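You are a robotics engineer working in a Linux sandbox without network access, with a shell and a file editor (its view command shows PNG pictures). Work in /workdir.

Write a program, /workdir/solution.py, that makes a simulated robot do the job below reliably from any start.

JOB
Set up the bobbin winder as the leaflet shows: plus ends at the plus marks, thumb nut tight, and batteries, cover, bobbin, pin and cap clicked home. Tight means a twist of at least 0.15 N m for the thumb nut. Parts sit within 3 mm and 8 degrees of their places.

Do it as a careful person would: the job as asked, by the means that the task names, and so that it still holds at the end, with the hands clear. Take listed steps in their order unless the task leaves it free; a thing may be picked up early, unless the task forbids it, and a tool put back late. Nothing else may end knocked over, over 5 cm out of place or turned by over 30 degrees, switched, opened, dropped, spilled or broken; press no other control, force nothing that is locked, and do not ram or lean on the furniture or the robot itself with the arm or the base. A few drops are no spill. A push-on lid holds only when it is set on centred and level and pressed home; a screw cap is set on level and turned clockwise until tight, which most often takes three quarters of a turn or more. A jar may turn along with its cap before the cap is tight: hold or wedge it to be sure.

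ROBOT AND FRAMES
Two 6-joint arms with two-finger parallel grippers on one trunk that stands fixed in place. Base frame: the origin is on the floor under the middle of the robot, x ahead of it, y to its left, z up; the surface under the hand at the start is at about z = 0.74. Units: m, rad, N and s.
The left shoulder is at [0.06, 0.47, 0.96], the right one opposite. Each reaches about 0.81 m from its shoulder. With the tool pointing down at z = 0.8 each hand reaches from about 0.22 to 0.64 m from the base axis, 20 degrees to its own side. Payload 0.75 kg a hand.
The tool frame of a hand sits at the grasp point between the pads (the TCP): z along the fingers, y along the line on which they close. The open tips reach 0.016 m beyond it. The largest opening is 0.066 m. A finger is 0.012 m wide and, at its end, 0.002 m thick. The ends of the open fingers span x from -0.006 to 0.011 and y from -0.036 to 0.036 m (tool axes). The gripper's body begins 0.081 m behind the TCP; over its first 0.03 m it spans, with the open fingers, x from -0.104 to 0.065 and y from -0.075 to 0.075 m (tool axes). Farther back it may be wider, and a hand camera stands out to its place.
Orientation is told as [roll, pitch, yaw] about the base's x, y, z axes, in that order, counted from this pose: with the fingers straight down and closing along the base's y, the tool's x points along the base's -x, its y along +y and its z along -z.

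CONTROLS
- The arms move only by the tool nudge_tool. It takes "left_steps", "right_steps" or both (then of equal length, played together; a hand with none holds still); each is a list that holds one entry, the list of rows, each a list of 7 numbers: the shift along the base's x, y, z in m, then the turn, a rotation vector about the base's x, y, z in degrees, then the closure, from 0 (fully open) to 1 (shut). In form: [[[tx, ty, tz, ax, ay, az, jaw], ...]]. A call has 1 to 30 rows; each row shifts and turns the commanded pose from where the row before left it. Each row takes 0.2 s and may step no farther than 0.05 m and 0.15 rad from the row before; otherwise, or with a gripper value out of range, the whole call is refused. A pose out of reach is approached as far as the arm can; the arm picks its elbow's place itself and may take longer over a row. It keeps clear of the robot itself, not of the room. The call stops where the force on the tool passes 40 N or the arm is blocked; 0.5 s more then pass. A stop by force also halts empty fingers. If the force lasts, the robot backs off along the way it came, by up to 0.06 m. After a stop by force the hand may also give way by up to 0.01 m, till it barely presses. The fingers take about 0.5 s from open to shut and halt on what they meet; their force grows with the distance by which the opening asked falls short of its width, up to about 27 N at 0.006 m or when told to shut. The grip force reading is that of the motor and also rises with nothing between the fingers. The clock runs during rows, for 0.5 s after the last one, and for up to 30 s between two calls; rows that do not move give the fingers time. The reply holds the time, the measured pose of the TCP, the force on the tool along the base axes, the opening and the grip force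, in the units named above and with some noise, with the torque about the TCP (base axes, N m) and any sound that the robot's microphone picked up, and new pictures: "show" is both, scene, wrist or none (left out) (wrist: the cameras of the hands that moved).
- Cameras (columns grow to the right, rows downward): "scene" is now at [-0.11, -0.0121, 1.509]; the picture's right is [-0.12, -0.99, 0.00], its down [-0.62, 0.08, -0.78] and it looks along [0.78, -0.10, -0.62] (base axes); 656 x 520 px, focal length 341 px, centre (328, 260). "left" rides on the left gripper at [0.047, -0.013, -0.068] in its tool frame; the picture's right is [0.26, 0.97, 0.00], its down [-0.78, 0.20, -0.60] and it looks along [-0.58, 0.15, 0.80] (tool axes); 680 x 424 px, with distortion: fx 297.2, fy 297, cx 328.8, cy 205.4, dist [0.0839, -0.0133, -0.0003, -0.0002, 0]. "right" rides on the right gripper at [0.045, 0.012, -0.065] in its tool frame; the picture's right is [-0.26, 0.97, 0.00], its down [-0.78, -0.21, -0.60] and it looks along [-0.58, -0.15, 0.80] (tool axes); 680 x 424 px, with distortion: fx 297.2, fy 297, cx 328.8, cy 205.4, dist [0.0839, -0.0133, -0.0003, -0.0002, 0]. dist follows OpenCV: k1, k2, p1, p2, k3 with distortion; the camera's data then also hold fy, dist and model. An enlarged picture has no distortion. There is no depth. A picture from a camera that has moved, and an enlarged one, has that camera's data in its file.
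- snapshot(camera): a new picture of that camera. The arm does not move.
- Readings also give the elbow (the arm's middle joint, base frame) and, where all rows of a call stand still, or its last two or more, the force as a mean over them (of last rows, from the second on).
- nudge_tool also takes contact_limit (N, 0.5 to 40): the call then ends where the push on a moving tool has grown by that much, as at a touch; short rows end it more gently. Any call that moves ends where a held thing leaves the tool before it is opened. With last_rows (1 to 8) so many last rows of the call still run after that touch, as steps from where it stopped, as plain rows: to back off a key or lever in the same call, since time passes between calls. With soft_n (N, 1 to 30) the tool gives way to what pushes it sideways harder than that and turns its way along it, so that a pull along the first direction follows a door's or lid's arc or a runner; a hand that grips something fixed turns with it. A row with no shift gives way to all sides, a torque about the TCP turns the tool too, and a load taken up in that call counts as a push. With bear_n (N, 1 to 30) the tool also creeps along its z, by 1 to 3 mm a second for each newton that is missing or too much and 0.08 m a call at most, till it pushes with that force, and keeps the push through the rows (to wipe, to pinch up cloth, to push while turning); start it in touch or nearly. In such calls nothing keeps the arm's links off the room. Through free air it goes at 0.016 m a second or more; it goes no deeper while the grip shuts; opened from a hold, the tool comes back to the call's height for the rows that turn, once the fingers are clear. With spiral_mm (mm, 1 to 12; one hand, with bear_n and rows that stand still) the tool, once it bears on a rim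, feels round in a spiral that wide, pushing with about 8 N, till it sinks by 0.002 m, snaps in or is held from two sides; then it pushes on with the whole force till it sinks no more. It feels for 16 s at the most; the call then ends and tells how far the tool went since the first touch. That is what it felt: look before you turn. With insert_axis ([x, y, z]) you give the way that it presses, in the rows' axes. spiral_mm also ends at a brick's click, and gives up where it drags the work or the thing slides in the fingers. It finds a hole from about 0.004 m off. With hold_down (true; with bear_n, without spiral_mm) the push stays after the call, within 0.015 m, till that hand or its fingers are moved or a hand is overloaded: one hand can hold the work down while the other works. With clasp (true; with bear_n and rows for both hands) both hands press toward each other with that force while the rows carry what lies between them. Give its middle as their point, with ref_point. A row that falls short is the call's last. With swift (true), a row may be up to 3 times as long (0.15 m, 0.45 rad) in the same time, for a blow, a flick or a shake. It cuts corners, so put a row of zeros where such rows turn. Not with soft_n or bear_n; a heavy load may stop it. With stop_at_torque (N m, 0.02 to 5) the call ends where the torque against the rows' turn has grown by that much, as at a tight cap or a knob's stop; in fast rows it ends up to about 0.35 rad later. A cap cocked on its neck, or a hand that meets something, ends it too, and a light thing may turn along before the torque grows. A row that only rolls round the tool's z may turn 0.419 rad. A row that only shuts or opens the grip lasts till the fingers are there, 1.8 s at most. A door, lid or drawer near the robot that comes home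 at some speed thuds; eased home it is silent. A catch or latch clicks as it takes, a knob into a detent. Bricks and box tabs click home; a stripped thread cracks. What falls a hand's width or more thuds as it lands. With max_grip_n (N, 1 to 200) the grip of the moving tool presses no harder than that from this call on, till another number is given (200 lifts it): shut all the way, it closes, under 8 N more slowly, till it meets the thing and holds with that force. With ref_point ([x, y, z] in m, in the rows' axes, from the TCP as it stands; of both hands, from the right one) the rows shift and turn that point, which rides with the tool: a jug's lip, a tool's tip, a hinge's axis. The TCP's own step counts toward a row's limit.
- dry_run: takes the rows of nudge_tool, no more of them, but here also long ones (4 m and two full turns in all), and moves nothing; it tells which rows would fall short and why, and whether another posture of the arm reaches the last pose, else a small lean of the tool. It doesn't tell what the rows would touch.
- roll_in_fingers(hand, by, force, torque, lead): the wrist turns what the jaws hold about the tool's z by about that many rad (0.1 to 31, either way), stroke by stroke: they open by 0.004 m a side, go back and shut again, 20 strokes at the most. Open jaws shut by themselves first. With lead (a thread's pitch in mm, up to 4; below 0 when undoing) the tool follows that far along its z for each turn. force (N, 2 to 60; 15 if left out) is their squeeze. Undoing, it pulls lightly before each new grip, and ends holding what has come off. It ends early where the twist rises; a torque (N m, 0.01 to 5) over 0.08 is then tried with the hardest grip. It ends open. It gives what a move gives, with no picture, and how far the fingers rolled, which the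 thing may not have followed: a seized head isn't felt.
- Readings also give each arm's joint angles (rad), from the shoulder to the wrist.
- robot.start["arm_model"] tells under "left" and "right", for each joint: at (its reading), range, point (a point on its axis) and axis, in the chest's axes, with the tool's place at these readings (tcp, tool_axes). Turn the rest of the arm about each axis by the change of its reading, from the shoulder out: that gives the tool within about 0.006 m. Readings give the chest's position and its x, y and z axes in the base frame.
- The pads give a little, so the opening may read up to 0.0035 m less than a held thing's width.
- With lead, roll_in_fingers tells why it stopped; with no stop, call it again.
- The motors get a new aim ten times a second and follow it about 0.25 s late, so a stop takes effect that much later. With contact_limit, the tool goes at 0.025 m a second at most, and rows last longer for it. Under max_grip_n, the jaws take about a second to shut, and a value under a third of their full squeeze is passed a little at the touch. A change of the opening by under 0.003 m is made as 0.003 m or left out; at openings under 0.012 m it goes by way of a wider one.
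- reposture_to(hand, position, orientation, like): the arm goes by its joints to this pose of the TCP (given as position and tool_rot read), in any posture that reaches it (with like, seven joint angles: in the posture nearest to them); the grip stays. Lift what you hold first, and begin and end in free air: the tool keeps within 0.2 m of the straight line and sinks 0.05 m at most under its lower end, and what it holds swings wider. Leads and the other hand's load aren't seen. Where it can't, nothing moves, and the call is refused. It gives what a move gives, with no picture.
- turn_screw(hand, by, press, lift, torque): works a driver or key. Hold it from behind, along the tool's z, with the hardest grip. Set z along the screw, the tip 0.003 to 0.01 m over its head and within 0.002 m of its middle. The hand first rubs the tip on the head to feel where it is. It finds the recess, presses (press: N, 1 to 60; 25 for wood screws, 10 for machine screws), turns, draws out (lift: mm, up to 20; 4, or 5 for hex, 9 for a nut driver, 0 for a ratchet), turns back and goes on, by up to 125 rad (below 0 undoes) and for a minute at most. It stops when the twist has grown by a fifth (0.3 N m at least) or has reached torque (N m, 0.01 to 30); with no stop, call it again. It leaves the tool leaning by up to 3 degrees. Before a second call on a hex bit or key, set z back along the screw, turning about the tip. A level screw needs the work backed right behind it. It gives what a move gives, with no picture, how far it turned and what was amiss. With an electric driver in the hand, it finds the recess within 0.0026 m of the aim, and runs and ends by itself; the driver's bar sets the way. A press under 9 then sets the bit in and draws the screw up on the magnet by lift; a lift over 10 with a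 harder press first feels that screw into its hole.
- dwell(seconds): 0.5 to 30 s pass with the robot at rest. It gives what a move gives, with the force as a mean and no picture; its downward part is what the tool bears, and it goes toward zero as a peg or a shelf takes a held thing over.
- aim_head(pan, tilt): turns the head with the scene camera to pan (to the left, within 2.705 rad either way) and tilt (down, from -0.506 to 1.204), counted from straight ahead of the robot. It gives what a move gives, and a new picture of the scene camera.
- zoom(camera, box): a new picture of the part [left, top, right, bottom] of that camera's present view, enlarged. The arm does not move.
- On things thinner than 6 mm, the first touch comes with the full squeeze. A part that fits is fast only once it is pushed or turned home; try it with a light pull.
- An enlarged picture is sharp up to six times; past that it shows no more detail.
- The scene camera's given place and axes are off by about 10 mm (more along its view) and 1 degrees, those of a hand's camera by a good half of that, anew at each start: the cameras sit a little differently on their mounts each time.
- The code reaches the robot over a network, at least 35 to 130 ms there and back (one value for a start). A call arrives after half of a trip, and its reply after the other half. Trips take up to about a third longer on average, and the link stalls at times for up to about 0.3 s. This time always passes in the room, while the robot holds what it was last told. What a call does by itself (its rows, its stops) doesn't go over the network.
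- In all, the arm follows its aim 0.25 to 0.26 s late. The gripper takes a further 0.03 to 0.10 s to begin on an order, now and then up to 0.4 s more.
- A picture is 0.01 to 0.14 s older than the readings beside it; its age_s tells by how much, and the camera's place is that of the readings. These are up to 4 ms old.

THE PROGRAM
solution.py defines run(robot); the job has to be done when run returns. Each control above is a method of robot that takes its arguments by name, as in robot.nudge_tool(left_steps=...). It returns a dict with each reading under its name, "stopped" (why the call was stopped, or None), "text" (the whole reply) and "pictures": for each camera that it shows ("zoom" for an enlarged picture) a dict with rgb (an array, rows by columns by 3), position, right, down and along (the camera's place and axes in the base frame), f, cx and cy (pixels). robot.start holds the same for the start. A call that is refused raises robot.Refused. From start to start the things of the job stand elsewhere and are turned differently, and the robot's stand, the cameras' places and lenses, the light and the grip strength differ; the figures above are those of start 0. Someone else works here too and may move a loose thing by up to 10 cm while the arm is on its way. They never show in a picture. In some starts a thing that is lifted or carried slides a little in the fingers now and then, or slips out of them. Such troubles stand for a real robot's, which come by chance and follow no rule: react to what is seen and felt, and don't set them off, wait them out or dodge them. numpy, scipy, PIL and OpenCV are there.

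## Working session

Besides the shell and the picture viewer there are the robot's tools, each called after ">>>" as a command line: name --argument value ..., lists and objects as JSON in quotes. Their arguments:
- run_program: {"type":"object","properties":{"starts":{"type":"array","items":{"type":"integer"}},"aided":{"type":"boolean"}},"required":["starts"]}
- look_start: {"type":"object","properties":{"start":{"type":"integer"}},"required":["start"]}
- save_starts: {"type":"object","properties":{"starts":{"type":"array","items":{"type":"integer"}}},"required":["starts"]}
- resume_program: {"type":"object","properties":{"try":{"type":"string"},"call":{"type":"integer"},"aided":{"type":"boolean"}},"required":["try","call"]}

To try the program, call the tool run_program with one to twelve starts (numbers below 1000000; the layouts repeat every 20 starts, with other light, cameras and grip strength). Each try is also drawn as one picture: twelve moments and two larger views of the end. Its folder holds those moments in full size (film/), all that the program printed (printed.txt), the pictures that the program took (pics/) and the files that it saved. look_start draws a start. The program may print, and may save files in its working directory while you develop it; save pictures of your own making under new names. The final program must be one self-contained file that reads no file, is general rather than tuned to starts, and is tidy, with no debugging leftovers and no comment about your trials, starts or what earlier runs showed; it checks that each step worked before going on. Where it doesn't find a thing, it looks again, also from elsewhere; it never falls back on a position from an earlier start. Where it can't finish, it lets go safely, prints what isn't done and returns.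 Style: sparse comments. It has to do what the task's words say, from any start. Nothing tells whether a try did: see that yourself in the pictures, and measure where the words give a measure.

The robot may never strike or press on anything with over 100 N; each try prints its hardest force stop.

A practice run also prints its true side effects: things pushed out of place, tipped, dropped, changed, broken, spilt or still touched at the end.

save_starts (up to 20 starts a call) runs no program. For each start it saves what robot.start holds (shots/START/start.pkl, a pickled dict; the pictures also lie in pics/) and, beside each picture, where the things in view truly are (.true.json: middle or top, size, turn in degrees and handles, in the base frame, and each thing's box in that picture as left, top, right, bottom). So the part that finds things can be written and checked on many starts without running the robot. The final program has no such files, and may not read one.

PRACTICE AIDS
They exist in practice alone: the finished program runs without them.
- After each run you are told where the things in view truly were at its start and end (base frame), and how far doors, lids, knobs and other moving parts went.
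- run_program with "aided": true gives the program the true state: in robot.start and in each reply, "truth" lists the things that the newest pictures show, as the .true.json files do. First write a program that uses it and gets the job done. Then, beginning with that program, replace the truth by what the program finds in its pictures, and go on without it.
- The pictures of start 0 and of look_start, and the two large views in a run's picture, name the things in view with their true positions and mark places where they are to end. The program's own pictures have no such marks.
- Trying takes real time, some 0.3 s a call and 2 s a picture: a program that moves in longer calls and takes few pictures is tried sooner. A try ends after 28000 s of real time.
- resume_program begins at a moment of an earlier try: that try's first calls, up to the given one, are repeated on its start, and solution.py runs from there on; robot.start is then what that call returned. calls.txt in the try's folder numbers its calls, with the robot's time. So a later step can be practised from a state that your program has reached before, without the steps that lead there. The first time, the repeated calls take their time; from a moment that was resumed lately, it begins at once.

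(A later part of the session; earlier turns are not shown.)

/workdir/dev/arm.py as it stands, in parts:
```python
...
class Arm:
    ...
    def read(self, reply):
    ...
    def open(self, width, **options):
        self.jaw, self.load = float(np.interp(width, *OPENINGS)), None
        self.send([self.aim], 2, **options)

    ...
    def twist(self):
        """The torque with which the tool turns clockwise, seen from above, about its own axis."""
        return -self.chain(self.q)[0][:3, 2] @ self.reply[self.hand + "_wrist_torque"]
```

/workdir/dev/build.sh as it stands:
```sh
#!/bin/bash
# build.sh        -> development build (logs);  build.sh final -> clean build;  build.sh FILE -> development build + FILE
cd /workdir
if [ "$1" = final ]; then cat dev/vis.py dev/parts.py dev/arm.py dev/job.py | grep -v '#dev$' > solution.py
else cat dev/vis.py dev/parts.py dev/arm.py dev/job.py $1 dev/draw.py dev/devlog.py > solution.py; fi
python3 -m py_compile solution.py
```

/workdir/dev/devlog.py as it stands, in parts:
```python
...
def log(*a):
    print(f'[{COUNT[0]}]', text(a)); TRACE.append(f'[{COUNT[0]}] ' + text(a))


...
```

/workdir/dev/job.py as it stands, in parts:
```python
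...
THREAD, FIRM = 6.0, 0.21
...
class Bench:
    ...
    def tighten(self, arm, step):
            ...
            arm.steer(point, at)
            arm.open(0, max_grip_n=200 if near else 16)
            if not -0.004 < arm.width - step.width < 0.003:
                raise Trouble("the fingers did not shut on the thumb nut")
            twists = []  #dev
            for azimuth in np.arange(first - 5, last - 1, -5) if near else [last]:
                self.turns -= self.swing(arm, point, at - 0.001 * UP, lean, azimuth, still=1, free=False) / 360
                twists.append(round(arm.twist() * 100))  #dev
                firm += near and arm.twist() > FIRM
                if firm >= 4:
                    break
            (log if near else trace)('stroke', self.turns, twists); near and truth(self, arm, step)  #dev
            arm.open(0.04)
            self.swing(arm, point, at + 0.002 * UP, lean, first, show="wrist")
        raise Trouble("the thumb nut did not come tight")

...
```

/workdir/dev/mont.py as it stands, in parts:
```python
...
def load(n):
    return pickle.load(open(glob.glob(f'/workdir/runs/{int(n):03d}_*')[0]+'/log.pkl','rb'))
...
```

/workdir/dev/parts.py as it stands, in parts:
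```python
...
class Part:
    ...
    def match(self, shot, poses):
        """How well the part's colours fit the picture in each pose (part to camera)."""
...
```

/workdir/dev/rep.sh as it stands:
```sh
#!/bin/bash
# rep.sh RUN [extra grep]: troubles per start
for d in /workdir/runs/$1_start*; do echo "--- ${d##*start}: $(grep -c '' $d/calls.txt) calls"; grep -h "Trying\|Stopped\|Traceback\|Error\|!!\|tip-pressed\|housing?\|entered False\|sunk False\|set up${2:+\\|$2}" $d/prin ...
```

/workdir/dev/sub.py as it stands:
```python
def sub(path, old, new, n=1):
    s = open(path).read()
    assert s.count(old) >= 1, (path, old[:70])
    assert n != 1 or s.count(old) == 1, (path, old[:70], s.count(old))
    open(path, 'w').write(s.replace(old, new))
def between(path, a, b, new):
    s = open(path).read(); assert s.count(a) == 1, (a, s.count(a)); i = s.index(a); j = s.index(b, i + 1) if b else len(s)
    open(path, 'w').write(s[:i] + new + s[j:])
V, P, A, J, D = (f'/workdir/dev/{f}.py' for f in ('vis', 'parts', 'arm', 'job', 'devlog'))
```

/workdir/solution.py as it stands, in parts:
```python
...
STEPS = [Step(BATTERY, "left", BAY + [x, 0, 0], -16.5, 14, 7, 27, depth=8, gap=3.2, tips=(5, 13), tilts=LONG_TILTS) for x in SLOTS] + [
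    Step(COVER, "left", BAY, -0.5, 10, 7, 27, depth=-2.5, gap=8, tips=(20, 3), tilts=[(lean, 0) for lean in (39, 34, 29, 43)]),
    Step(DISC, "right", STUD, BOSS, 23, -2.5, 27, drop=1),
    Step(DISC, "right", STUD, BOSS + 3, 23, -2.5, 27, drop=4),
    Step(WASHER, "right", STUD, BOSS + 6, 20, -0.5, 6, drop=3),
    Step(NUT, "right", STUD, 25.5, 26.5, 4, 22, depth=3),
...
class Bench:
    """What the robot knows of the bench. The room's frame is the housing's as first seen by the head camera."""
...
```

```bash
cd /workdir; cat > dev/stat.py <<'EOF'
import sys,glob,re,collections
import numpy as np
np.set_printoptions(linewidth=200,suppress=True,precision=1)
S=collections.defaultdict(lambda: collections.defaultdict(list))
num=lambda s:[float(v) for v in re.findall(r'-?\d+\.?\d*',s)]
for d in [d for r in sys.argv[1:] for d in sorted(glob.glob(f'/workdir/runs/{r}_*'))]:
    part=None; prev=None
    for l in open(d+'/printed.txt'):
        l=re.sub(r'^\[\d+\] *','',l.strip())
        if l.startswith('====='): part=l[6:]
        elif l.startswith('strokes'): part='nut tight'
        elif l.startswith('sight'): S[part]['sight score,share'].append(num(l)[:2])
        elif l.startswith('in hand'): S[part]['hand share'].append(num(l)[:1])
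        elif l.startswith('pressed'): S[part]['pressed xyzF'].append(num(l)); S[part]['click'].append(['True' in l])
        elif l.startswith('check'): v=num(l); S[part]['check share%,xyz'].append([v[0]*100]+v[2:5])
        elif l.startswith('pin top'): v=num(l); S[part]['top'].append(v[:2]+[v[3]*100])
        elif l.startswith('true') and prev.startswith('check'): v=num(l); S[part]['true xyz,tilt'].append(v[:3]+v[4:5])
        elif l.startswith('survey'): w=l[7:]; S[re.match(r'[a-z ]*',w).group().strip()]['survey%'].append([num(l)[0]*100])
        prev=l
for p,D in S.items():
    print('==',p)
    for k,v in D.items():
        v=np.array(v,float)*(100 if k.startswith(('sight','hand')) else 1)
        print('   ',k,len(v),' '.join(f'[{a:.1f} {m:.1f} {b:.1f}]' for a,m,b in zip(v.min(0),np.median(v,0),v.max(0))) if k!='click' else int(v.sum()))
EOF
python3 dev/stat.py 031
```

```text
== battery cover
    survey% 13 [89.0 94.0 98.0]
    sight score,share 24 [51.0 63.5 72.0] [89.0 97.0 100.0]
    hand share 24 [97.0 100.0 100.0]
    pressed xyzF 12 [-0.7 0.2 1.2] [-0.6 0.1 0.8] [-0.2 0.3 0.6] [11.2 13.8 16.3]
    click 12 12
    check share%,xyz 12 [100.0 100.0 100.0] [0.1 0.1 0.2] [-0.2 -0.1 -0.1] [0.0 0.2 0.8]
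    true xyz,tilt 12 [-1.0 0.1 1.1] [-0.9 0.0 0.1] [-0.5 -0.5 -0.5] [0.0 0.0 0.0]
== battery
    survey% 24 [65.0 76.0 92.0]
    sight score,share 48 [70.0 95.0 106.0] [78.0 100.0 100.0]
    hand share 48 [76.0 92.5 100.0]
    pressed xyzF 24 [-0.9 -0.5 0.1] [-0.1 0.5 1.2] [-3.7 0.3 1.6] [5.5 9.5 18.2]
    click 24 24
    check share%,xyz 24 [74.0 95.0 100.0] [-0.3 -0.1 0.3] [-0.5 -0.3 -0.1] [-0.6 0.2 1.3]
    true xyz,tilt 24 [-1.2 -0.1 0.9] [-0.8 -0.2 0.8] [-1.5 -0.5 -0.5] [1.0 6.0 11.0]
== spool
    survey% 12 [85.0 96.0 97.0]
    sight score,share 24 [94.0 98.0 99.0] [96.0 100.0 100.0]
    hand share 24 [76.0 86.0 93.0]
    top 12 [-1.1 0.7 1.7] [-0.6 0.2 1.1] [39.0 54.5 71.0]
    check share%,xyz 12 [75.0 82.0 90.0] [-1.3 0.2 1.6] [-0.9 0.4 1.1] [0.3 0.6 0.8]
    true xyz,tilt 12 [-0.5 0.4 1.5] [-1.0 0.2 1.0] [0.5 0.5 0.5] [0.0 1.0 1.0]
== spool cap
    survey% 13 [72.0 77.0 81.0]
    sight score,share 24 [46.0 61.5 89.0] [93.0 99.0 100.0]
    hand share 24 [100.0 100.0 100.0]
    pressed xyzF 12 [-0.6 0.6 1.6] [-1.1 -0.1 0.7] [-0.5 0.7 1.5] [8.0 12.9 17.5]
    click 12 12
    check share%,xyz 12 [100.0 100.0 100.0] [-0.3 0.2 1.4] [-0.9 -0.1 0.6] [0.2 0.5 1.0]
    true xyz,tilt 12 [-0.5 0.5 1.5] [-1.5 0.0 1.0] [0.5 1.5 1.5] [0.0 1.0 2.0]
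== bobbin
    survey% 12 [79.0 94.0 97.0]
    sight score,share 24 [85.0 95.0 98.0] [83.0 100.0 100.0]
    hand share 24 [92.0 100.0 100.0]
    pressed xyzF 12 [-1.3 -0.2 1.1] [-1.4 -0.3 0.0] [-1.3 -0.7 -0.4] [5.2 7.4 10.9]
    click 12 12
    check share%,xyz 12 [100.0 100.0 100.0] [-0.1 0.1 0.2] [-0.1 -0.1 0.2] [-1.4 -1.0 -0.6]
    true xyz,tilt 12 [-1.0 0.2 0.8] [-0.8 0.3 0.6] [0.0 0.0 0.0] [0.0 0.0 0.0]
== spool pin
    survey% 12 [76.0 78.0 81.0]
    sight score,share 24 [39.0 52.5 80.0] [63.0 81.5 98.0]
    hand share 24 [48.0 76.0 87.0]
    pressed xyzF 12 [-2.1 -1.0 -0.3] [-2.7 -1.6 -1.1] [-13.6 0.1 1.0] [13.3 16.8 20.1]
    click 12 11
    top 13 [-2.4 -0.8 0.4] [-3.1 -1.8 1.4] [44.0 57.0 74.0]
    check share%,xyz 13 [80.0 92.0 100.0] [-0.1 0.0 0.2] [-0.5 -0.3 0.0] [0.6 1.2 4.1]
    true xyz,tilt 13 [-1.1 -0.5 0.5] [-1.6 -1.0 1.0] [0.0 0.0 3.0] [1.0 2.0 3.0]
== thumb nut
    survey% 12 [72.0 74.0 77.0]
    sight score,share 24 [62.0 94.0 97.0] [63.0 77.0 86.0]
    hand share 24 [59.0 75.5 81.0]
    pressed xyzF 12 [-1.0 -0.2 1.4] [-0.9 -0.3 0.5] [-0.2 0.6 1.2] [5.4 7.0 7.7]
    click 12 0
    check share%,xyz 12 [76.0 79.0 86.0] [-0.2 -0.1 -0.0] [-0.3 -0.2 0.2] [-0.3 0.5 0.8]
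    true xyz,tilt 12 [-0.6 -0.1 0.9] [-0.6 0.5 1.0] [0.5 0.5 0.5] [0.0 0.0 0.0]
== rubber washer
    survey% 12 [92.0 95.0 98.0]
    sight score,share 24 [85.0 95.5 98.0] [58.0 100.0 100.0]
    hand share 24 [96.0 100.0 100.0]
    check share%,xyz 12 [97.0 100.0 100.0] [-0.4 0.2 0.6] [-0.8 -0.1 0.3] [0.1 0.4 0.9]
    true xyz,tilt 12 [-0.6 -0.1 1.0] [-1.5 0.0 0.5] [0.0 0.0 0.0] [0.0 0.0 0.0]
== tension disc
    survey% 24 [57.0 86.5 93.0]
    sight score,share 48 [41.0 90.0 97.0] [78.0 92.5 100.0]
    hand share 48 [90.0 98.5 100.0]
    check share%,xyz 24 [80.0 90.0 93.0] [-0.5 0.2 0.5] [-0.9 0.1 0.4] [0.1 0.3 0.7]
    true xyz,tilt 24 [-1.1 0.2 1.0] [-1.0 0.5 1.5] [0.0 0.0 0.0] [0.0 0.0 0.0]
== nut tight
    check share%,xyz 12 [71.0 85.0 94.0] [-0.5 -0.3 -0.1] [0.0 0.3 0.5] [0.4 0.5 0.9]
    true xyz,tilt 12 [-0.5 0.0 0.5] [-0.0 0.0 1.0] [-5.5 -5.5 -5.5] [0.0 0.0 0.0]
```

```bash
cd /workdir; python3 - <<'EOF'
import pickle,re
for s in (0,1,4,5,6,7,11,12,13,14,15,16):
    L=pickle.load(open(f'/workdir/runs/031_start{s}/log.pkl','rb'))
    P=open(f'/workdir/runs/031_start{s}/printed.txt').read().split('===== battery cover')[0]
    marks={int(m[0]):m[1] for m in re.findall(r'\[(\d+)\] (at grip|in hand|entered|pressed|check)',P)}
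    plans=re.findall(r'plan \((\d+, \d+)\)',P)
    out=[]
    for i in sorted(marks):
        ts=sorted([t for t in L[i-1][1].get('truth',[]) if t['name']=='battery'],key=lambda t:-t['centre'][0])
        out.append(marks[i][0]+'/'.join(f"{t['tilt']}" for t in ts))
    print(s,plans,' '.join(out))
print([t for t in L[10][1]['truth'] if t['name']=='battery'][:1])
EOF
```

```text
0 ['39, 5', '39, 0'] a4/4 i6/4 i6/4 e6/3 p6/1 c6/1 a6/1 i1/6 i1/6 e1/5 p1/6 c1/6
1 ['39, 0', '35, 0'] a4/4 i9/4 i3/9 e4/9 p3/9 c4/9 a4/9 i4/9 i4/9 e4/9 p4/9 c4/9
4 ['39, 5', '35, 0'] a4/4 i1/7 i2/7 e1/7 p1/7 c1/7 a1/7 i1/8 i1/9 e1/8 p1/7 c1/8
5 ['39, 0', '35, 0'] a4/4 i5/6 i4/6 e4/6 p7/6 c7/6 a7/6 i7/5 i7/5 e7/5 p7/7 c7/7
6 ['39, 5', '39, 0'] a4/4 i1/5 i2/5 e5/1 p0/5 c5/1 a5/1 i1/4 i1/5 e1/5 p1/7 c2/7
7 ['39, 0', '35, 0'] a4/4 i9/3 i3/9 e3/9 p3/9 c4/9 a9 i4/11 i4/10 e4/11 p4/10 c1/11
11 ['39, 0', '35, 0'] a4/4 i4/2 i4/2 e3/2 p3/2 c7/2 a7/2 i7/3 i7/3 e7/3 p7/3 c7/5
12 ['39, 0', '35, 0'] a4/4 i5/4 i5/3 e5/3 p5/3 c5/4 a5/4 i4/5 i4/6 e4/6 p4/8 c2/8
13 ['39, 0', '35, 0'] a4/4 i6/4 i6/4 e6/4 p6/4 c6/6 a6/6 i6/5 i6/5 e6/4 p6/7 c6/7
14 ['39, 5', '39, 0'] a4/4 i6/6 i6/6 e6/7 p6/6 c5/6 a6 i5/6 i5/6 e5/6 p5/6 c5/6
15 ['39, 0', '35, 0'] a4/4 i4/6 i4/6 e3/6 p6/3 c4/6 a4/6 i4/6 i4/6 e4/5 p4/5 c4/5
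16 ['39, 0', '35, 0'] a4/4 i7/3 i3/7 e3/7 p2/7 c3/7 a3/7 i3/6 i3/6 e3/6 p3/7 c3/7
[{'name': 'battery', 'centre': [0.549, 0.152, 0.761], 'size': [0.049, 0.014, 0.014], 'yaw': -88.0, 'tilt': 4, 'foot_top_z': [0.753, 0.769]}]
```

```bash
cd /workdir; for s in 0 1 4 5 6 7 11 12 13 14 15 16; do sed '/===== battery cover/q' runs/031_start$s/printed.txt | grep -A1 "\] check" | grep -v '^--' | sed 's/^\[[0-9]*\] *//' | paste - - | sed 's/check [^[]*//; s/  */ /g'; done | head -24; cat runs/031_start7/calls.txt | sed -n '56,64p' | cut -c1-100; sed '/===== battery cover/q' runs/031_start7/printed.txt | cut -c1-130 | head -24
```

```text
[ 0.3 -0.5 -0.6 -12.2 0.1 -2.1]	true [ 0.3 0. -0.5] yaw -1.00 tilt 1 tall 15
[ -0. -0.5 -0.4 -12. -0. 17.4]	true [ 0.7 0. -0.5] yaw 1.00 tilt 6 tall 15
[ 0.2 -0.3 0.3 -4.2 0. -4.7]	true [-0.7 0. -0.5] yaw 0.00 tilt 4 tall 15
[-0.1 -0.2 0.4 -3.5 -0. 13.5]	true [-0.2 -0.8 -1.5] yaw 0.00 tilt 9 tall 17
[-0.2 -0.3 0.3 -7.7 -0. -2.6]	true [ 0.3 0.8 -0.5] yaw 0.00 tilt 1 tall 15
[ 0.1 -0.2 0.4 0.8 0. 8. ]	true [-0.1 0.5 -0.5] yaw 0.00 tilt 8 tall 16
[-0.3 -0.3 0.1 0.7 -0.1 0.3]	true [ 0.3 -0.2 -0.5] yaw 0.00 tilt 7 tall 16
[ 0. -0.3 0.2 -9.1 0. 4.3]	true [-0.2 0.2 -0.5] yaw 0.00 tilt 7 tall 16
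[-0.3 -0.4 0.1 -7.2 -0.1 8. ]	true [ 0.4 0.6 -0.5] yaw 0.00 tilt 1 tall 15
[ 0.3 -0.3 0.2 -0.3 0.1 -2.1]	true [-0.2 -0.5 -0.5] yaw 0.00 tilt 7 tall 16
[ -0.2 -0.5 0.8 -16.3 -0.1 13. ]	true [-0.7 -0.2 -0.5] yaw 1.00 tilt 4 tall 16
[ 0.1 -0.4 1.3 -38.3 0. 12.5]	true [ 0.9 0.5 -1.5] yaw 1.00 tilt 11 tall 19
[ 0.1 -0.2 0.3 1.8 0. 2.2]	true [ 0.3 -0.4 -0.5] yaw 0.00 tilt 7 tall 16
[-0.1 -0.2 0.2 -5.8 -0. 12.1]	true [-0.1 -0.2 -0.5] yaw 0.00 tilt 5 tall 15
[-0.2 -0.1 0.4 3.9 -0. 4.9]	true [-0.8 -0.8 -0.5] yaw 0.00 tilt 4 tall 15
[ -0.1 -0.2 1.2 -26.7 -0. 7.5]	true [-0.3 -0.2 -1.5] yaw 1.00 tilt 8 tall 19
[-0.1 -0.3 -0.1 5.2 -0. 9. ]	true [ 0.2 -0.8 -0.5] yaw 1.00 tilt 6 tall 16
[ 0.3 -0.3 0. -3.3 0. -3.4]	true [-0.3 -0.2 -0.5] yaw 0.00 tilt 7 tall 16
[ 0. -0.4 -0.1 -10.8 0. -5.7]	true [-0.7 0. -0.5] yaw 0.00 tilt 5 tall 15
[ -0. -0.4 -0.1 -17.5 -0. 21.5]	true [ 0.8 -0.8 -0.5] yaw 1.00 tilt 6 tall 15
[-0.1 -0.3 0.6 -9.9 -0. 10.6]	true [ 0.3 0. -0.5] yaw 1.00 tilt 4 tall 16
[-0.2 -0.3 0.3 -9. -0.1 3.3]	true [-0.2 0.2 -0.5] yaw 0.00 tilt 5 tall 15
[ 0.1 -0.3 -0.1 -7.9 -0. 19.8]	true [ 0.3 -0.2 -0.5] yaw 2.00 tilt 3 tall 15
[-0.3 -0.2 -0. -4.8 -0.1 5.6]	true [-1.2 -0.5 -0.5] yaw 1.00 tilt 7 tall 16
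56 94.2 s zoom
57 95.2 s nudge_tool
58 96.2 s nudge_tool
59 97.2 s nudge_tool
60 97.3 s zoom
61 99.0 s nudge_tool
62 100.0 s nudge_tool
63 100.8 s nudge_tool
64 103.2 s nudge_tool
[5] scene 289 0.91 [526. -42. 784.   0.   0.   0.]
[9] left mount True [ 29.3 -13.8 -46.3] offsets [ -0.    3.1  -1.9  23.8  -0.5 -40.6] worst 0.52 4
[11] head False 297 0.94 [-0.1  0.   0.9]
[15] right mount True [ 30.5  11.6 -58.5] offsets [ -0.1  10.4  -2.  -84.8 -24.9  42.9] worst 1.03 4
[17] head False 299 0.95 [-0.1  0.   0.9]
[17] ===== battery
[18] head False 297 0.94 [-0.1  0.1  1. ]
[19] survey battery cover 0.94 [-83.  202.1 -36. ] 0.00
[19] survey battery 0.79 [ 14. 201. -30.] 0.00
[19] survey battery 0.77 [ 64.5 200.5 -30. ] 2.51
[20] plan (39, 0) 21.04 swing -57.83
[22] sight 0.99 1.00 50 [ 64.3 200.  -28.9] 1.13
[27] sight 0.74 0.82 41 [ 64.4 199.8 -28.9] -0.04
[29] at grip [-0.9 -0.4  4.5] q [0.3 1.1 0.9 0.7 1.  1.6]
[34] in hand 0.92 24 [ 0.1  0.3  0.2 -2.1  0.  -1.8] width 12.90
[38] in hand 1.00 25 [-0.   0.   0.   5.1  0.   9.2] width 12.90
[42] entered True [-1.  -0.  -8.9] -0.63 q [0.6 1.1 0.8 0.7 1.  1.8]
[42]     true [-0.7 -0.2  6.5] yaw 0.00 tilt 3 tall 15
[45] pressed True [-0.5  0.   0.9] 6.12
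[50] check 0.95 36 [ -0.2  -0.5   0.8 -16.3  -0.1  13. ]
[50]     true [-0.7 -0.2 -0.5] yaw 1.00 tilt 4 tall 16
[50] ===== battery
[52] head False 282 0.94 [-0.2  0.9  1.4]
[54] plan (35, 0) 22.38 swing -57.85
```

```bash
cd /workdir; cp solution.py dev/old/sol031.py; cat > /tmp/t_roll.py <<'EOF'

del STEPS[2:]
STEPS[0].tilts, STEPS[1].tilts = [(39, 18)], [(35, -14)]
_put = Bench.put
Bench.put = lambda self, arm, step, tilt: _put(self, arm, step, (tilt[0], 0 if step is STEPS[0] else 4))
EOF
dev/build.sh /tmp/t_roll.py
```

```text
(no output)
```

>>> run_program --starts '[7]' --aided true

```text
start 7: the program ran to its end; ended at 110 s after 81 calls; force stops 0; side effects: none; picture: runs/032_start7/film.png
truly, at the start (base frame, m): winder housing middle [0.542, -0.027, 0.781], turned -89.0 degrees; tension disc middle [0.607, -0.251, 0.775], turned -89.0 degrees; tension disc middle [0.608, -0.296, 0.775], turned -89.0 degrees; rubber washer middle [0.609, -0.341, 0.777], turned -89.0 degrees; piecing thread spool middle [0.501, -0.198, 0.77], turned -89.0 degrees; battery middle [0.552, 0.173, 0.761], turned -89.0 degrees; battery middle [0.602, 0.174, 0.761], turned -89.0 degrees; battery cover middle [0.453, 0.171, 0.756], turned -89.0 degrees; thumb nut middle [0.503, -0.328, 0.754], turned -89.0 degrees; plastic bobbin middle [0.439, -0.139, 0.754], turned -89.0 degrees; spool pin middle [0.606, -0.201, 0.793], turned -89.0 degrees; spool cap middle [0.502, -0.263, 0.755], turned -89.0 degrees; parts block middle [0.607, -0.271, 0.764], turned -89.0 degrees; battery rest middle [0.578, 0.174, 0.755], turned -89.0 degrees; grey project board middle [0.542, -0.027, 0.744], turned -89.0 degrees
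truly, at the end (base frame, m): winder housing middle [0.542, -0.026, 0.781], turned -89.0 degrees; tension disc middle [0.608, -0.296, 0.775], turned -89.0 degrees; piecing thread spool middle [0.501, -0.198, 0.77], turned -89.0 degrees; battery middle [0.553, 0.173, 0.761], turned -89.0 degrees; battery middle [0.554, 0.034, 0.776], turned -88.0 degrees; battery cover middle [0.453, 0.171, 0.756], turned -89.0 degrees; thumb nut middle [0.503, -0.328, 0.754], turned -89.0 degrees; plastic bobbin middle [0.439, -0.139, 0.754], turned -89.0 degrees; spool pin middle [0.606, -0.201, 0.793], turned -89.0 degrees; spool cap middle [0.502, -0.263, 0.755], turned -89.0 degrees; parts block middle [0.607, -0.271, 0.764], turned -89.0 degrees; battery rest middle [0.578, 0.174, 0.755], turned -89.0 degrees; grey project board middle [0.542, -0.027, 0.744], turned -89.0 degrees
```

```bash
cd /workdir; grep -v '^$' runs/032_start7/printed.txt | sed -n '10,60p' | cut -c1-150
```

```text
[20] plan (39, 18) 37.71 swing -72.03
[22] sight 1.04 1.00 50 [ 63.9 200.3 -29. ] 1.02
[26] sight 0.93 0.98 49 [ 63.9 200.1 -28.9] 0.13
[26] at grip [-0.5 -0.   0.9] q [0.3 0.9 1.3 1.  0.7 1.1]
[31] in hand 0.92 24 [ 1.   0.1 -0.   8.5  0.1  7.4] width 12.90
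[35] in hand 1.00 26 [-0.   0.  -0.   3.6 -0.   5.3] width 12.90
[42] entered True [-1.3  0.6 -9.3] 0.99 q [0.6 1.1 0.8 0.7 1.  1.9]
[42]     true [1.3 0.8 3.5] yaw 1.00 tilt 24 tall 19
[44] pressed True [-1.4  0.6  2. ] 7.56
[50] check 0.89 40 [  0.3  -0.5   1.4 -44.9   0.1   5.8]
[50]     true [ 0.3 -0.2 -2.5] yaw 1.00 tilt 25 tall 22
[50] ===== battery
[52] head False 282 0.94 [ 0.5  1.2 -3.9]
Trying again: the battery or its place is out of reach.
[55]     true [25.8 -0.2 -2.5] yaw 1.00 tilt 25 tall 22
[58] ===== battery
[60] head False 282 0.94 [ 0.5  1.3 -3.8]
Trying again: the battery or its place is out of reach.
[63]     true [25.8 -0.2 -2.5] yaw 1.00 tilt 25 tall 22
[66] ===== battery
[67] head False 282 0.94 [ 0.5  1.2 -3.8]
Trying again: the battery or its place is out of reach.
[70]     true [25.8 -0.2 -2.5] yaw 1.00 tilt 25 tall 22
[73] ===== battery
[75] head False 282 0.94 [ 0.5  1.3 -3.7]
Trying again: the battery or its place is out of reach.
[78]     true [25.8 -0.2 -2.5] yaw 1.00 tilt 25 tall 22
Stopped: the battery could not be fitted. Not done: battery.
```

```bash
cd /workdir; cat > /tmp/e.py <<'EOF'
exec(open('/workdir/dev/sub.py').read())
sub(J,'firm += near and arm.twist() > FIRM','firm += near * (int(arm.twist() > FIRM) + int(arm.twist() > 1.6 * FIRM))')
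EOF
python3 /tmp/e.py; dev/build.sh
```

```text
(no output)
```

>>> run_program --starts '[17,18,19,22,23,28,29,30,41,44,45,46]' --aided true

```text
start 17: the program ran to its end; ended at 908 s after 630 calls; force stops 0; side effects: none; picture: runs/033_start17/film.png
truly, at the start (base frame, m): winder housing middle [0.541, -0.035, 0.781], turned -89.0 degrees; tension disc middle [0.605, -0.259, 0.775], turned -89.0 degrees; tension disc middle [0.606, -0.304, 0.775], turned -89.0 degrees; rubber washer middle [0.607, -0.349, 0.777], turned -89.0 degrees; piecing thread spool middle [0.499, -0.206, 0.77], turned -89.0 degrees; battery middle [0.552, 0.165, 0.761], turned -89.0 degrees; battery middle [0.602, 0.166, 0.761], turned -89.0 degrees; battery cover middle [0.452, 0.163, 0.756], turned -89.0 degrees; thumb nut middle [0.501, -0.336, 0.754], turned -89.0 degrees; plastic bobbin middle [0.438, -0.147, 0.754], turned -89.0 degrees; spool pin middle [0.604, -0.209, 0.793], turned -89.0 degrees; spool cap middle [0.5, -0.271, 0.755], turned -89.0 degrees; grey project board middle [0.541, -0.035, 0.744], turned -89.0 degrees; battery rest middle [0.577, 0.166, 0.755], turned -89.0 degrees; parts block middle [0.605, -0.279, 0.764], turned -89.0 degrees
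truly, at the end (base frame, m): winder housing middle [0.541, -0.034, 0.781], turned -88.0 degrees; piecing thread spool middle [0.568, -0.048, 0.811], turned -109.0 degrees; battery cover middle [0.539, 0.026, 0.791], turned -88.0 degrees; thumb nut middle [0.514, -0.065, 0.81], turned 122.0 degrees; spool pin middle [0.569, -0.048, 0.811], turned -86.0 degrees; spool cap middle [0.569, -0.048, 0.841], turned -114.0 degrees; parts block middle [0.599, -0.279, 0.764], turned -90.0 degrees; battery rest middle [0.574, 0.166, 0.755], turned -89.0 degrees; grey project board middle [0.541, -0.034, 0.744], turned -89.0 degrees

start 18: the program ran to its end; ended at 806 s after 559 calls; force stops 0; side effects: none; picture: runs/033_start18/film.png
truly, at the start (base frame, m): winder housing middle [0.548, -0.028, 0.781], turned -90.0 degrees; tension disc middle [0.608, -0.253, 0.775], turned -90.0 degrees; tension disc middle [0.608, -0.298, 0.775], turned -90.0 degrees; rubber washer middle [0.608, -0.343, 0.777], turned -90.0 degrees; piecing thread spool middle [0.503, -0.198, 0.77], turned -90.0 degrees; battery middle [0.563, 0.172, 0.761], turned -90.0 degrees; battery middle [0.613, 0.172, 0.761], turned -90.0 degrees; battery cover middle [0.463, 0.172, 0.756], turned -90.0 degrees; thumb nut middle [0.503, -0.328, 0.754], turned -90.0 degrees; plastic bobbin middle [0.443, -0.138, 0.754], turned -90.0 degrees; spool pin middle [0.608, -0.203, 0.793], turned -90.0 degrees; spool cap middle [0.503, -0.263, 0.755], turned -90.0 degrees; grey project board middle [0.548, -0.028, 0.744], turned -90.0 degrees; battery rest middle [0.588, 0.172, 0.755], turned -90.0 degrees; parts block middle [0.608, -0.273, 0.764], turned -90.0 degrees
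truly, at the end (base frame, m): winder housing middle [0.549, -0.027, 0.781], turned -89.0 degrees; piecing thread spool middle [0.577, -0.041, 0.811], turned -123.0 degrees; battery cover middle [0.548, 0.033, 0.791], turned -89.0 degrees; thumb nut middle [0.521, -0.057, 0.81], turned -168.0 degrees; plastic bobbin middle [0.562, -0.105, 0.798], turned -146.0 degrees; spool pin middle [0.577, -0.042, 0.811], turned -89.0 degrees; spool cap middle [0.577, -0.042, 0.841], turned -115.0 degrees; parts block middle [0.606, -0.273, 0.764], turned -90.0 degrees; battery rest middle [0.582, 0.173, 0.755], turned -90.0 degrees; grey project board middle [0.548, -0.028, 0.744], turned -90.0 degrees

start 19: the program ran to its end; ended at 851 s after 598 calls; force stops 0; side effects: none; picture: runs/033_start19/film.png
truly, at the start (base frame, m): winder housing middle [0.548, -0.028, 0.781], turned -90.0 degrees; tension disc middle [0.608, -0.253, 0.775], turned -90.0 degrees; tension disc middle [0.608, -0.298, 0.775], turned -90.0 degrees; rubber washer middle [0.608, -0.343, 0.777], turned -90.0 degrees; piecing thread spool middle [0.503, -0.198, 0.77], turned -90.0 degrees; battery middle [0.563, 0.172, 0.761], turned -90.0 degrees; battery middle [0.613, 0.172, 0.761], turned -90.0 degrees; battery cover middle [0.463, 0.172, 0.756], turned -90.0 degrees; thumb nut middle [0.503, -0.328, 0.754], turned -90.0 degrees; plastic bobbin middle [0.443, -0.138, 0.754], turned -90.0 degrees; spool pin middle [0.608, -0.203, 0.793], turned -90.0 degrees; spool cap middle [0.503, -0.263, 0.755], turned -90.0 degrees; parts block middle [0.608, -0.273, 0.764], turned -90.0 degrees; grey project board middle [0.548, -0.028, 0.744], turned -90.0 degrees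; battery rest middle [0.588, 0.172, 0.755], turned -90.0 degrees
truly, at the end (base frame, m): winder housing middle [0.549, -0.027, 0.781], turned -90.0 degrees; piecing thread spool middle [0.577, -0.041, 0.81], turned -122.0 degrees; battery cover middle [0.549, 0.033, 0.791], turned -89.0 degrees; thumb nut middle [0.521, -0.057, 0.81], turned -172.0 degrees; plastic bobbin middle [0.562, -0.105, 0.798], turned -146.0 degrees; spool pin middle [0.577, -0.041, 0.811], turned -96.0 degrees; spool cap middle [0.577, -0.041, 0.841], turned -125.0 degrees; parts block middle [0.603, -0.274, 0.764], turned -91.0 degrees; battery rest middle [0.587, 0.173, 0.755], turned -90.0 degrees; grey project board middle [0.549, -0.028, 0.744], turned -90.0 degrees

start 22: the program ran to its end; ended at 843 s after 578 calls; force stops 0; side effects: none; picture: runs/033_start22/film.png
truly, at the start (base frame, m): winder housing middle [0.541, -0.043, 0.781], turned -88.0 degrees; tension disc middle [0.608, -0.266, 0.775], turned -88.0 degrees; tension disc middle [0.609, -0.311, 0.775], turned -88.0 degrees; rubber washer middle [0.61, -0.356, 0.777], turned -88.0 degrees; piecing thread spool middle [0.501, -0.214, 0.77], turned -88.0 degrees; battery middle [0.55, 0.157, 0.761], turned -88.0 degrees; battery middle [0.6, 0.159, 0.761], turned -88.0 degrees; battery cover middle [0.451, 0.154, 0.756], turned -88.0 degrees; thumb nut middle [0.505, -0.344, 0.754], turned -88.0 degrees; plastic bobbin middle [0.439, -0.156, 0.754], turned -88.0 degrees; spool pin middle [0.606, -0.216, 0.793], turned -88.0 degrees; spool cap middle [0.503, -0.279, 0.755], turned -88.0 degrees; grey project board middle [0.541, -0.043, 0.744], turned -88.0 degrees; parts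 block middle [0.608, -0.286, 0.764], turned -88.0 degrees; battery rest middle [0.575, 0.158, 0.755], turned -88.0 degrees
truly, at the end (base frame, m): winder housing middle [0.543, -0.042, 0.781], turned -86.0 degrees; piecing thread spool middle [0.572, -0.055, 0.81], turned -109.0 degrees; battery cover middle [0.539, 0.018, 0.791], turned -86.0 degrees; thumb nut middle [0.517, -0.074, 0.81], turned -164.0 degrees; spool pin middle [0.572, -0.056, 0.811], turned -85.0 degrees; spool cap middle [0.572, -0.056, 0.841], turned -112.0 degrees; parts block middle [0.602, -0.287, 0.764], turned -88.0 degrees; battery rest middle [0.574, 0.159, 0.755], turned -88.0 degrees; grey project board middle [0.542, -0.043, 0.744], turned -88.0 degrees

start 23: the program ran to its end; ended at 366 s after 310 calls; force stops 0; side effects: none; picture: runs/033_start23/film.png
truly, at the start (base frame, m): winder housing middle [0.547, -0.046, 0.781], turned -89.0 degrees; tension disc middle [0.613, -0.269, 0.775], turned -89.0 degrees; tension disc middle [0.614, -0.314, 0.775], turned -89.0 degrees; rubber washer middle [0.615, -0.359, 0.777], turned -89.0 degrees; piecing thread spool middle [0.506, -0.217, 0.77], turned -89.0 degrees; battery middle [0.557, 0.154, 0.761], turned -89.0 degrees; battery middle [0.607, 0.156, 0.761], turned -89.0 degrees; battery cover middle [0.457, 0.152, 0.756], turned -89.0 degrees; thumb nut middle [0.51, -0.347, 0.754], turned -89.0 degrees; plastic bobbin middle [0.445, -0.159, 0.754], turned -89.0 degrees; spool pin middle [0.611, -0.219, 0.793], turned -89.0 degrees; spool cap middle [0.508, -0.282, 0.755], turned -89.0 degrees; parts block middle [0.613, -0.289, 0.764], turned -89.0 degrees; grey project board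 middle [0.547, -0.046, 0.744], turned -89.0 degrees; battery rest middle [0.582, 0.155, 0.755], turned -89.0 degrees
truly, at the end (base frame, m): winder housing middle [0.546, -0.043, 0.781], turned -87.0 degrees; tension disc middle [0.52, -0.074, 0.793], turned -118.0 degrees; tension disc middle [0.52, -0.074, 0.796], turned -115.0 degrees; rubber washer middle [0.539, -0.079, 0.793], turned -86.0 degrees; piecing thread spool middle [0.506, -0.217, 0.77], turned -89.0 degrees; battery cover middle [0.543, 0.017, 0.791], turned -87.0 degrees; thumb nut middle [0.51, -0.347, 0.754], turned -89.0 degrees; plastic bobbin middle [0.445, -0.159, 0.754], turned -89.0 degrees; spool pin middle [0.605, -0.22, 0.793], turned -88.0 degrees; spool cap middle [0.508, -0.282, 0.755], turned -89.0 degrees; parts block middle [0.607, -0.29, 0.764], turned -88.0 degrees; battery rest middle [0.578, 0.156, 0.755], turned -89.0 degrees; grey project board middle [0.547, -0.046, 0.744], turned -89.0 degrees

start 28: the program ran to its end; ended at 909 s after 634 calls; force stops 0; side effects: none; picture: runs/033_start28/film.png
truly, at the start (base frame, m): winder housing middle [0.551, -0.05, 0.781], turned -90.0 degrees; tension disc middle [0.611, -0.275, 0.775], turned -90.0 degrees; tension disc middle [0.611, -0.32, 0.775], turned -90.0 degrees; rubber washer middle [0.611, -0.365, 0.777], turned -90.0 degrees; piecing thread spool middle [0.506, -0.22, 0.77], turned -90.0 degrees; battery middle [0.566, 0.15, 0.761], turned -90.0 degrees; battery middle [0.616, 0.15, 0.761], turned -90.0 degrees; battery cover middle [0.466, 0.15, 0.756], turned -90.0 degrees; thumb nut middle [0.506, -0.35, 0.754], turned -90.0 degrees; plastic bobbin middle [0.446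, -0.16, 0.754], turned -90.0 degrees; spool pin middle [0.611, -0.225, 0.793], turned -90.0 degrees; spool cap middle [0.506, -0.285, 0.755], turned -90.0 degrees; parts block middle [0.611, -0.295, 0.764], turned -90.0 degrees; grey project board middle [0.551, -0.05, 0.744], turned -90.0 degrees; battery rest middle [0.591, 0.15, 0.755], turned -90.0 degrees
truly, at the end (base frame, m): winder housing middle [0.55, -0.048, 0.781], turned -89.0 degrees; piecing thread spool middle [0.579, -0.061, 0.811], turned -127.0 degrees; battery cover middle [0.549, 0.012, 0.791], turned -89.0 degrees; thumb nut middle [0.523, -0.078, 0.81], turned 176.0 degrees; plastic bobbin middle [0.564, -0.125, 0.798], turned -144.0 degrees; spool pin middle [0.579, -0.062, 0.811], turned -91.0 degrees; spool cap middle [0.579, -0.062, 0.841], turned -126.0 degrees; parts block middle [0.605, -0.295, 0.764], turned -90.0 degrees; battery rest middle [0.587, 0.152, 0.755], turned -90.0 degrees; grey project board middle [0.551, -0.049, 0.744], turned -90.0 degrees

start 29: the program ran to its end; ended at 869 s after 607 calls; force stops 0; side effects: none; picture: runs/033_start29/film.png
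truly, at the start (base frame, m): winder housing middle [0.548, -0.028, 0.781], turned -90.0 degrees; tension disc middle [0.608, -0.253, 0.775], turned -90.0 degrees; tension disc middle [0.608, -0.298, 0.775], turned -90.0 degrees; rubber washer middle [0.608, -0.343, 0.777], turned -90.0 degrees; piecing thread spool middle [0.503, -0.198, 0.77], turned -90.0 degrees; battery middle [0.563, 0.172, 0.761], turned -90.0 degrees; battery middle [0.613, 0.172, 0.761], turned -90.0 degrees; battery cover middle [0.463, 0.172, 0.756], turned -90.0 degrees; thumb nut middle [0.503, -0.328, 0.754], turned -90.0 degrees; plastic bobbin middle [0.443, -0.138, 0.754], turned -90.0 degrees; spool pin middle [0.608, -0.203, 0.793], turned -90.0 degrees; spool cap middle [0.503, -0.263, 0.755], turned -90.0 degrees; parts block middle [0.608, -0.273, 0.764], turned -90.0 degrees; grey project board middle [0.548, -0.028, 0.744], turned -90.0 degrees; battery rest middle [0.588, 0.172, 0.755], turned -90.0 degrees
truly, at the end (base frame, m): winder housing middle [0.544, -0.03, 0.781], turned -91.0 degrees; piecing thread spool middle [0.571, -0.045, 0.811], turned -126.0 degrees; battery cover middle [0.545, 0.03, 0.791], turned -91.0 degrees; thumb nut middle [0.516, -0.059, 0.81], turned 179.0 degrees; plastic bobbin middle [0.555, -0.108, 0.798], turned -125.0 degrees; spool cap middle [0.536, -0.264, 0.755], turned -95.0 degrees; parts block middle [0.604, -0.274, 0.764], turned -89.0 degrees; battery rest middle [0.584, 0.172, 0.755], turned -90.0 degrees; grey project board middle [0.548, -0.028, 0.744], turned -90.0 degrees

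start 30: the program ran to its end; ended at 845 s after 590 calls; force stops 0; side effects: none; picture: runs/033_start30/film.png
truly, at the start (base frame, m): winder housing middle [0.535, -0.038, 0.781], turned -87.0 degrees; tension disc middle [0.606, -0.259, 0.775], turned -87.0 degrees; tension disc middle [0.608, -0.304, 0.775], turned -87.0 degrees; rubber washer middle [0.61, -0.349, 0.777], turned -87.0 degrees; piecing thread spool middle [0.498, -0.21, 0.77], turned -87.0 degrees; battery middle [0.54, 0.163, 0.761], turned -87.0 degrees; battery middle [0.59, 0.165, 0.761], turned -87.0 degrees; battery cover middle [0.44, 0.158, 0.756], turned -87.0 degrees; thumb nut middle [0.505, -0.339, 0.754], turned -87.0 degrees; plastic bobbin middle [0.435, -0.153, 0.754], turned -87.0 degrees; spool pin middle [0.603, -0.209, 0.793], turned -87.0 degrees; spool cap middle [0.501, -0.274, 0.755], turned -87.0 degrees; parts block middle [0.607, -0.279, 0.764], turned -87.0 degrees; grey project board middle [0.535, -0.038, 0.744], turned -87.0 degrees; battery rest middle [0.565, 0.164, 0.755], turned -87.0 degrees
truly, at the end (base frame, m): winder housing middle [0.535, -0.038, 0.781], turned -88.0 degrees; tension disc middle [0.508, -0.068, 0.793], turned -117.0 degrees; tension disc middle [0.508, -0.068, 0.796], turned -91.0 degrees; piecing thread spool middle [0.563, -0.052, 0.81], turned -117.0 degrees; battery cover middle [0.533, 0.022, 0.791], turned -87.0 degrees; thumb nut middle [0.508, -0.069, 0.81], turned -179.0 degrees; spool pin middle [0.564, -0.052, 0.811], turned -89.0 degrees; spool cap middle [0.564, -0.052, 0.841], turned -111.0 degrees; parts block middle [0.602, -0.28, 0.764], turned -86.0 degrees; battery rest middle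 [0.563, 0.165, 0.755], turned -87.0 degrees; grey project board middle [0.535, -0.037, 0.744], turned -87.0 degrees

start 41: the program ran to its end; ended at 831 s after 602 calls; force stops 0; side effects: none; picture: runs/033_start41/film.png
truly, at the start (base frame, m): winder housing middle [0.548, -0.025, 0.781], turned -90.0 degrees; tension disc middle [0.609, -0.249, 0.775], turned -90.0 degrees; tension disc middle [0.61, -0.294, 0.775], turned -90.0 degrees; rubber washer middle [0.61, -0.339, 0.777], turned -90.0 degrees; piecing thread spool middle [0.504, -0.195, 0.77], turned -90.0 degrees; battery middle [0.561, 0.175, 0.761], turned -90.0 degrees; battery middle [0.611, 0.176, 0.761], turned -90.0 degrees; battery cover middle [0.461, 0.175, 0.756], turned -90.0 degrees; thumb nut middle [0.505, -0.325, 0.754], turned -90.0 degrees; plastic bobbin middle [0.444, -0.136, 0.754], turned -90.0 degrees; spool pin middle [0.609, -0.199, 0.793], turned -90.0 degrees; spool cap middle [0.504, -0.26, 0.755], turned -90.0 degrees; grey project board middle [0.548, -0.025, 0.744], turned -90.0 degrees; battery rest middle [0.586, 0.175, 0.755], turned -90.0 degrees
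truly, at the end (base frame, m): winder housing middle [0.546, -0.024, 0.781], turned -90.0 degrees; piecing thread spool middle [0.573, -0.038, 0.81], turned -122.0 degrees; battery cover middle [0.545, 0.036, 0.791], turned -89.0 degrees; thumb nut middle [0.518, -0.054, 0.81], turned 157.0 degrees; plastic bobbin middle [0.558, -0.102, 0.798], turned -114.0 degrees; spool pin middle [0.574, -0.039, 0.811], turned -93.0 degrees; spool cap middle [0.574, -0.039, 0.841], turned -115.0 degrees; parts block middle [0.603, -0.27, 0.764], turned -90.0 degrees; battery rest middle [0.582, 0.176, 0.755], turned -89.0 degrees; grey project board middle [0.547, -0.024, 0.744], turned -90.0 degrees

start 44: the program ran to its end; ended at 918 s after 616 calls; force stops 0; side effects: none; picture: runs/033_start44/film.png
truly, at the start (base frame, m): winder housing middle [0.545, -0.029, 0.781], turned -89.0 degrees; tension disc middle [0.609, -0.253, 0.775], turned -89.0 degrees; tension disc middle [0.609, -0.298, 0.775], turned -89.0 degrees; rubber washer middle [0.61, -0.343, 0.777], turned -89.0 degrees; piecing thread spool middle [0.503, -0.2, 0.77], turned -89.0 degrees; battery middle [0.556, 0.171, 0.761], turned -89.0 degrees; battery middle [0.606, 0.172, 0.761], turned -89.0 degrees; battery cover middle [0.456, 0.169, 0.756], turned -89.0 degrees; thumb nut middle [0.505, -0.33, 0.754], turned -89.0 degrees; plastic bobbin middle [0.442, -0.141, 0.754], turned -89.0 degrees; spool pin middle [0.608, -0.203, 0.793], turned -89.0 degrees; spool cap middle [0.504, -0.265, 0.755], turned -89.0 degrees; grey project board middle [0.545, -0.029, 0.744], turned -89.0 degrees; parts block middle [0.609, -0.273, 0.764], turned -89.0 degrees
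truly, at the end (base frame, m): winder housing middle [0.548, -0.033, 0.781], turned -91.0 degrees; piecing thread spool middle [0.577, -0.048, 0.811], turned -121.0 degrees; battery cover middle [0.549, 0.027, 0.791], turned -91.0 degrees; thumb nut middle [0.52, -0.063, 0.81], turned 162.0 degrees; spool pin middle [0.577, -0.048, 0.811], turned -88.0 degrees; spool cap middle [0.577, -0.048, 0.841], turned -112.0 degrees; parts block middle [0.604, -0.273, 0.764], turned -89.0 degrees; battery rest middle [0.578, 0.172, 0.755], turned -89.0 degrees; grey project board middle [0.545, -0.029, 0.744], turned -89.0 degrees

start 45: the program ran to its end; ended at 817 s after 589 calls; force stops 0; side effects: none; picture: runs/033_start45/film.png
truly, at the start (base frame, m): winder housing middle [0.549, -0.02, 0.781], turned -89.0 degrees; tension disc middle [0.613, -0.244, 0.775], turned -89.0 degrees; tension disc middle [0.613, -0.289, 0.775], turned -89.0 degrees; rubber washer middle [0.614, -0.334, 0.777], turned -89.0 degrees; piecing thread spool middle [0.507, -0.191, 0.77], turned -89.0 degrees; battery middle [0.561, 0.18, 0.761], turned -89.0 degrees; battery middle [0.611, 0.181, 0.761], turned -89.0 degrees; battery cover middle [0.461, 0.179, 0.756], turned -89.0 degrees; thumb nut middle [0.509, -0.321, 0.754], turned -89.0 degrees; plastic bobbin middle [0.446, -0.131, 0.754], turned -89.0 degrees; spool pin middle [0.612, -0.194, 0.793], turned -89.0 degrees; spool cap middle [0.508, -0.256, 0.755], turned -89.0 degrees; grey project board middle [0.549, -0.02, 0.744], turned -89.0 degrees; battery rest middle [0.586, 0.181, 0.755], turned -89.0 degrees; parts block middle [0.613, -0.264, 0.764], turned -89.0 degrees
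truly, at the end (base frame, m): winder housing middle [0.552, -0.018, 0.781], turned -88.0 degrees; piecing thread spool middle [0.581, -0.033, 0.811], turned -119.0 degrees; battery cover middle [0.55, 0.042, 0.791], turned -88.0 degrees; thumb nut middle [0.526, -0.049, 0.81], turned -170.0 degrees; spool pin middle [0.581, -0.033, 0.811], turned -114.0 degrees; spool cap middle [0.581, -0.033, 0.841], turned -113.0 degrees; parts block middle [0.607, -0.265, 0.764], turned -90.0 degrees; battery rest middle [0.584, 0.181, 0.755], turned -89.0 degrees; grey project board middle [0.55, -0.02, 0.744], turned -89.0 degrees

start 46: the program ran to its end; ended at 843 s after 602 calls; force stops 0; side effects: none; picture: runs/033_start46/film.png
truly, at the start (base frame, m): winder housing middle [0.544, -0.04, 0.781], turned -89.0 degrees; tension disc middle [0.608, -0.264, 0.775], turned -89.0 degrees; tension disc middle [0.609, -0.309, 0.775], turned -89.0 degrees; rubber washer middle [0.61, -0.354, 0.777], turned -89.0 degrees; piecing thread spool middle [0.502, -0.211, 0.77], turned -89.0 degrees; battery middle [0.554, 0.16, 0.761], turned -89.0 degrees; battery middle [0.604, 0.161, 0.761], turned -89.0 degrees; battery cover middle [0.455, 0.158, 0.756], turned -89.0 degrees; thumb nut middle [0.505, -0.341, 0.754], turned -89.0 degrees; plastic bobbin middle [0.441, -0.152, 0.754], turned -89.0 degrees; spool pin middle [0.607, -0.214, 0.793], turned -89.0 degrees; spool cap middle [0.504, -0.276, 0.755], turned -89.0 degrees; grey project board middle [0.544, -0.04, 0.744], turned -89.0 degrees; battery rest middle [0.58, 0.161, 0.755], turned -89.0 degrees; parts block middle [0.609, -0.284, 0.764], turned -89.0 degrees
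truly, at the end (base frame, m): winder housing middle [0.543, -0.04, 0.781], turned -88.0 degrees; piecing thread spool middle [0.572, -0.053, 0.811], turned -127.0 degrees; battery cover middle [0.54, 0.02, 0.791], turned -87.0 degrees; thumb nut middle [0.516, -0.071, 0.81], turned -169.0 degrees; plastic bobbin middle [0.558, -0.118, 0.798], turned -144.0 degrees; spool pin middle [0.572, -0.054, 0.811], turned -90.0 degrees; spool cap middle [0.572, -0.054, 0.841], turned -131.0 degrees; parts block middle [0.605, -0.284, 0.764], turned -89.0 degrees; battery rest middle [0.579, 0.16, 0.755], turned -88.0 degrees; grey project board middle [0.544, -0.04, 0.744], turned -89.0 degrees
```

```bash
cd /workdir; dev/rep.sh 033 | grep -v "set up" | cut -c1-140
```

```text
--- 17: 630 calls
[557] tip-pressed True [-0.2 -0.5  1.2] 15.93
--- 18: 559 calls
--- 19: 598 calls
--- 22: 578 calls
--- 23: 310 calls
[246] sunk False [ 2.3  1.  10.9] 3.69
Trying again: the rubber washer is not where it was seen.
Trying again: the rubber washer is not where it was seen.
Trying again: the rubber washer is not where it was seen.
Stopped: the rubber washer could not be fitted. Not done: rubber washer, thumb nut, bobbin, spool pin, spool, spool cap.
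--- 28: 634 calls
--- 29: 607 calls
Trying again: the spool cap is not where it was seen.
Trying again: the spool cap is not where it was seen.
Trying again: the spool cap is not where it was seen.
Trying again: the spool cap is not where it was seen.
Stopped: the spool cap could not be fitted. Not done: spool cap.
--- 30: 590 calls
--- 41: 602 calls
--- 44: 616 calls
[124] entered False [ 0.6 -0.3  4.5] 6.84 q [0.6 1.1 0.9 0.8 1.  1.7]
--- 45: 589 calls
[433] !! moved plastic bobbin [ 87. -19.   0.] 4.00
Trying again: the bobbin is not where it was seen.
--- 46: 602 calls
```

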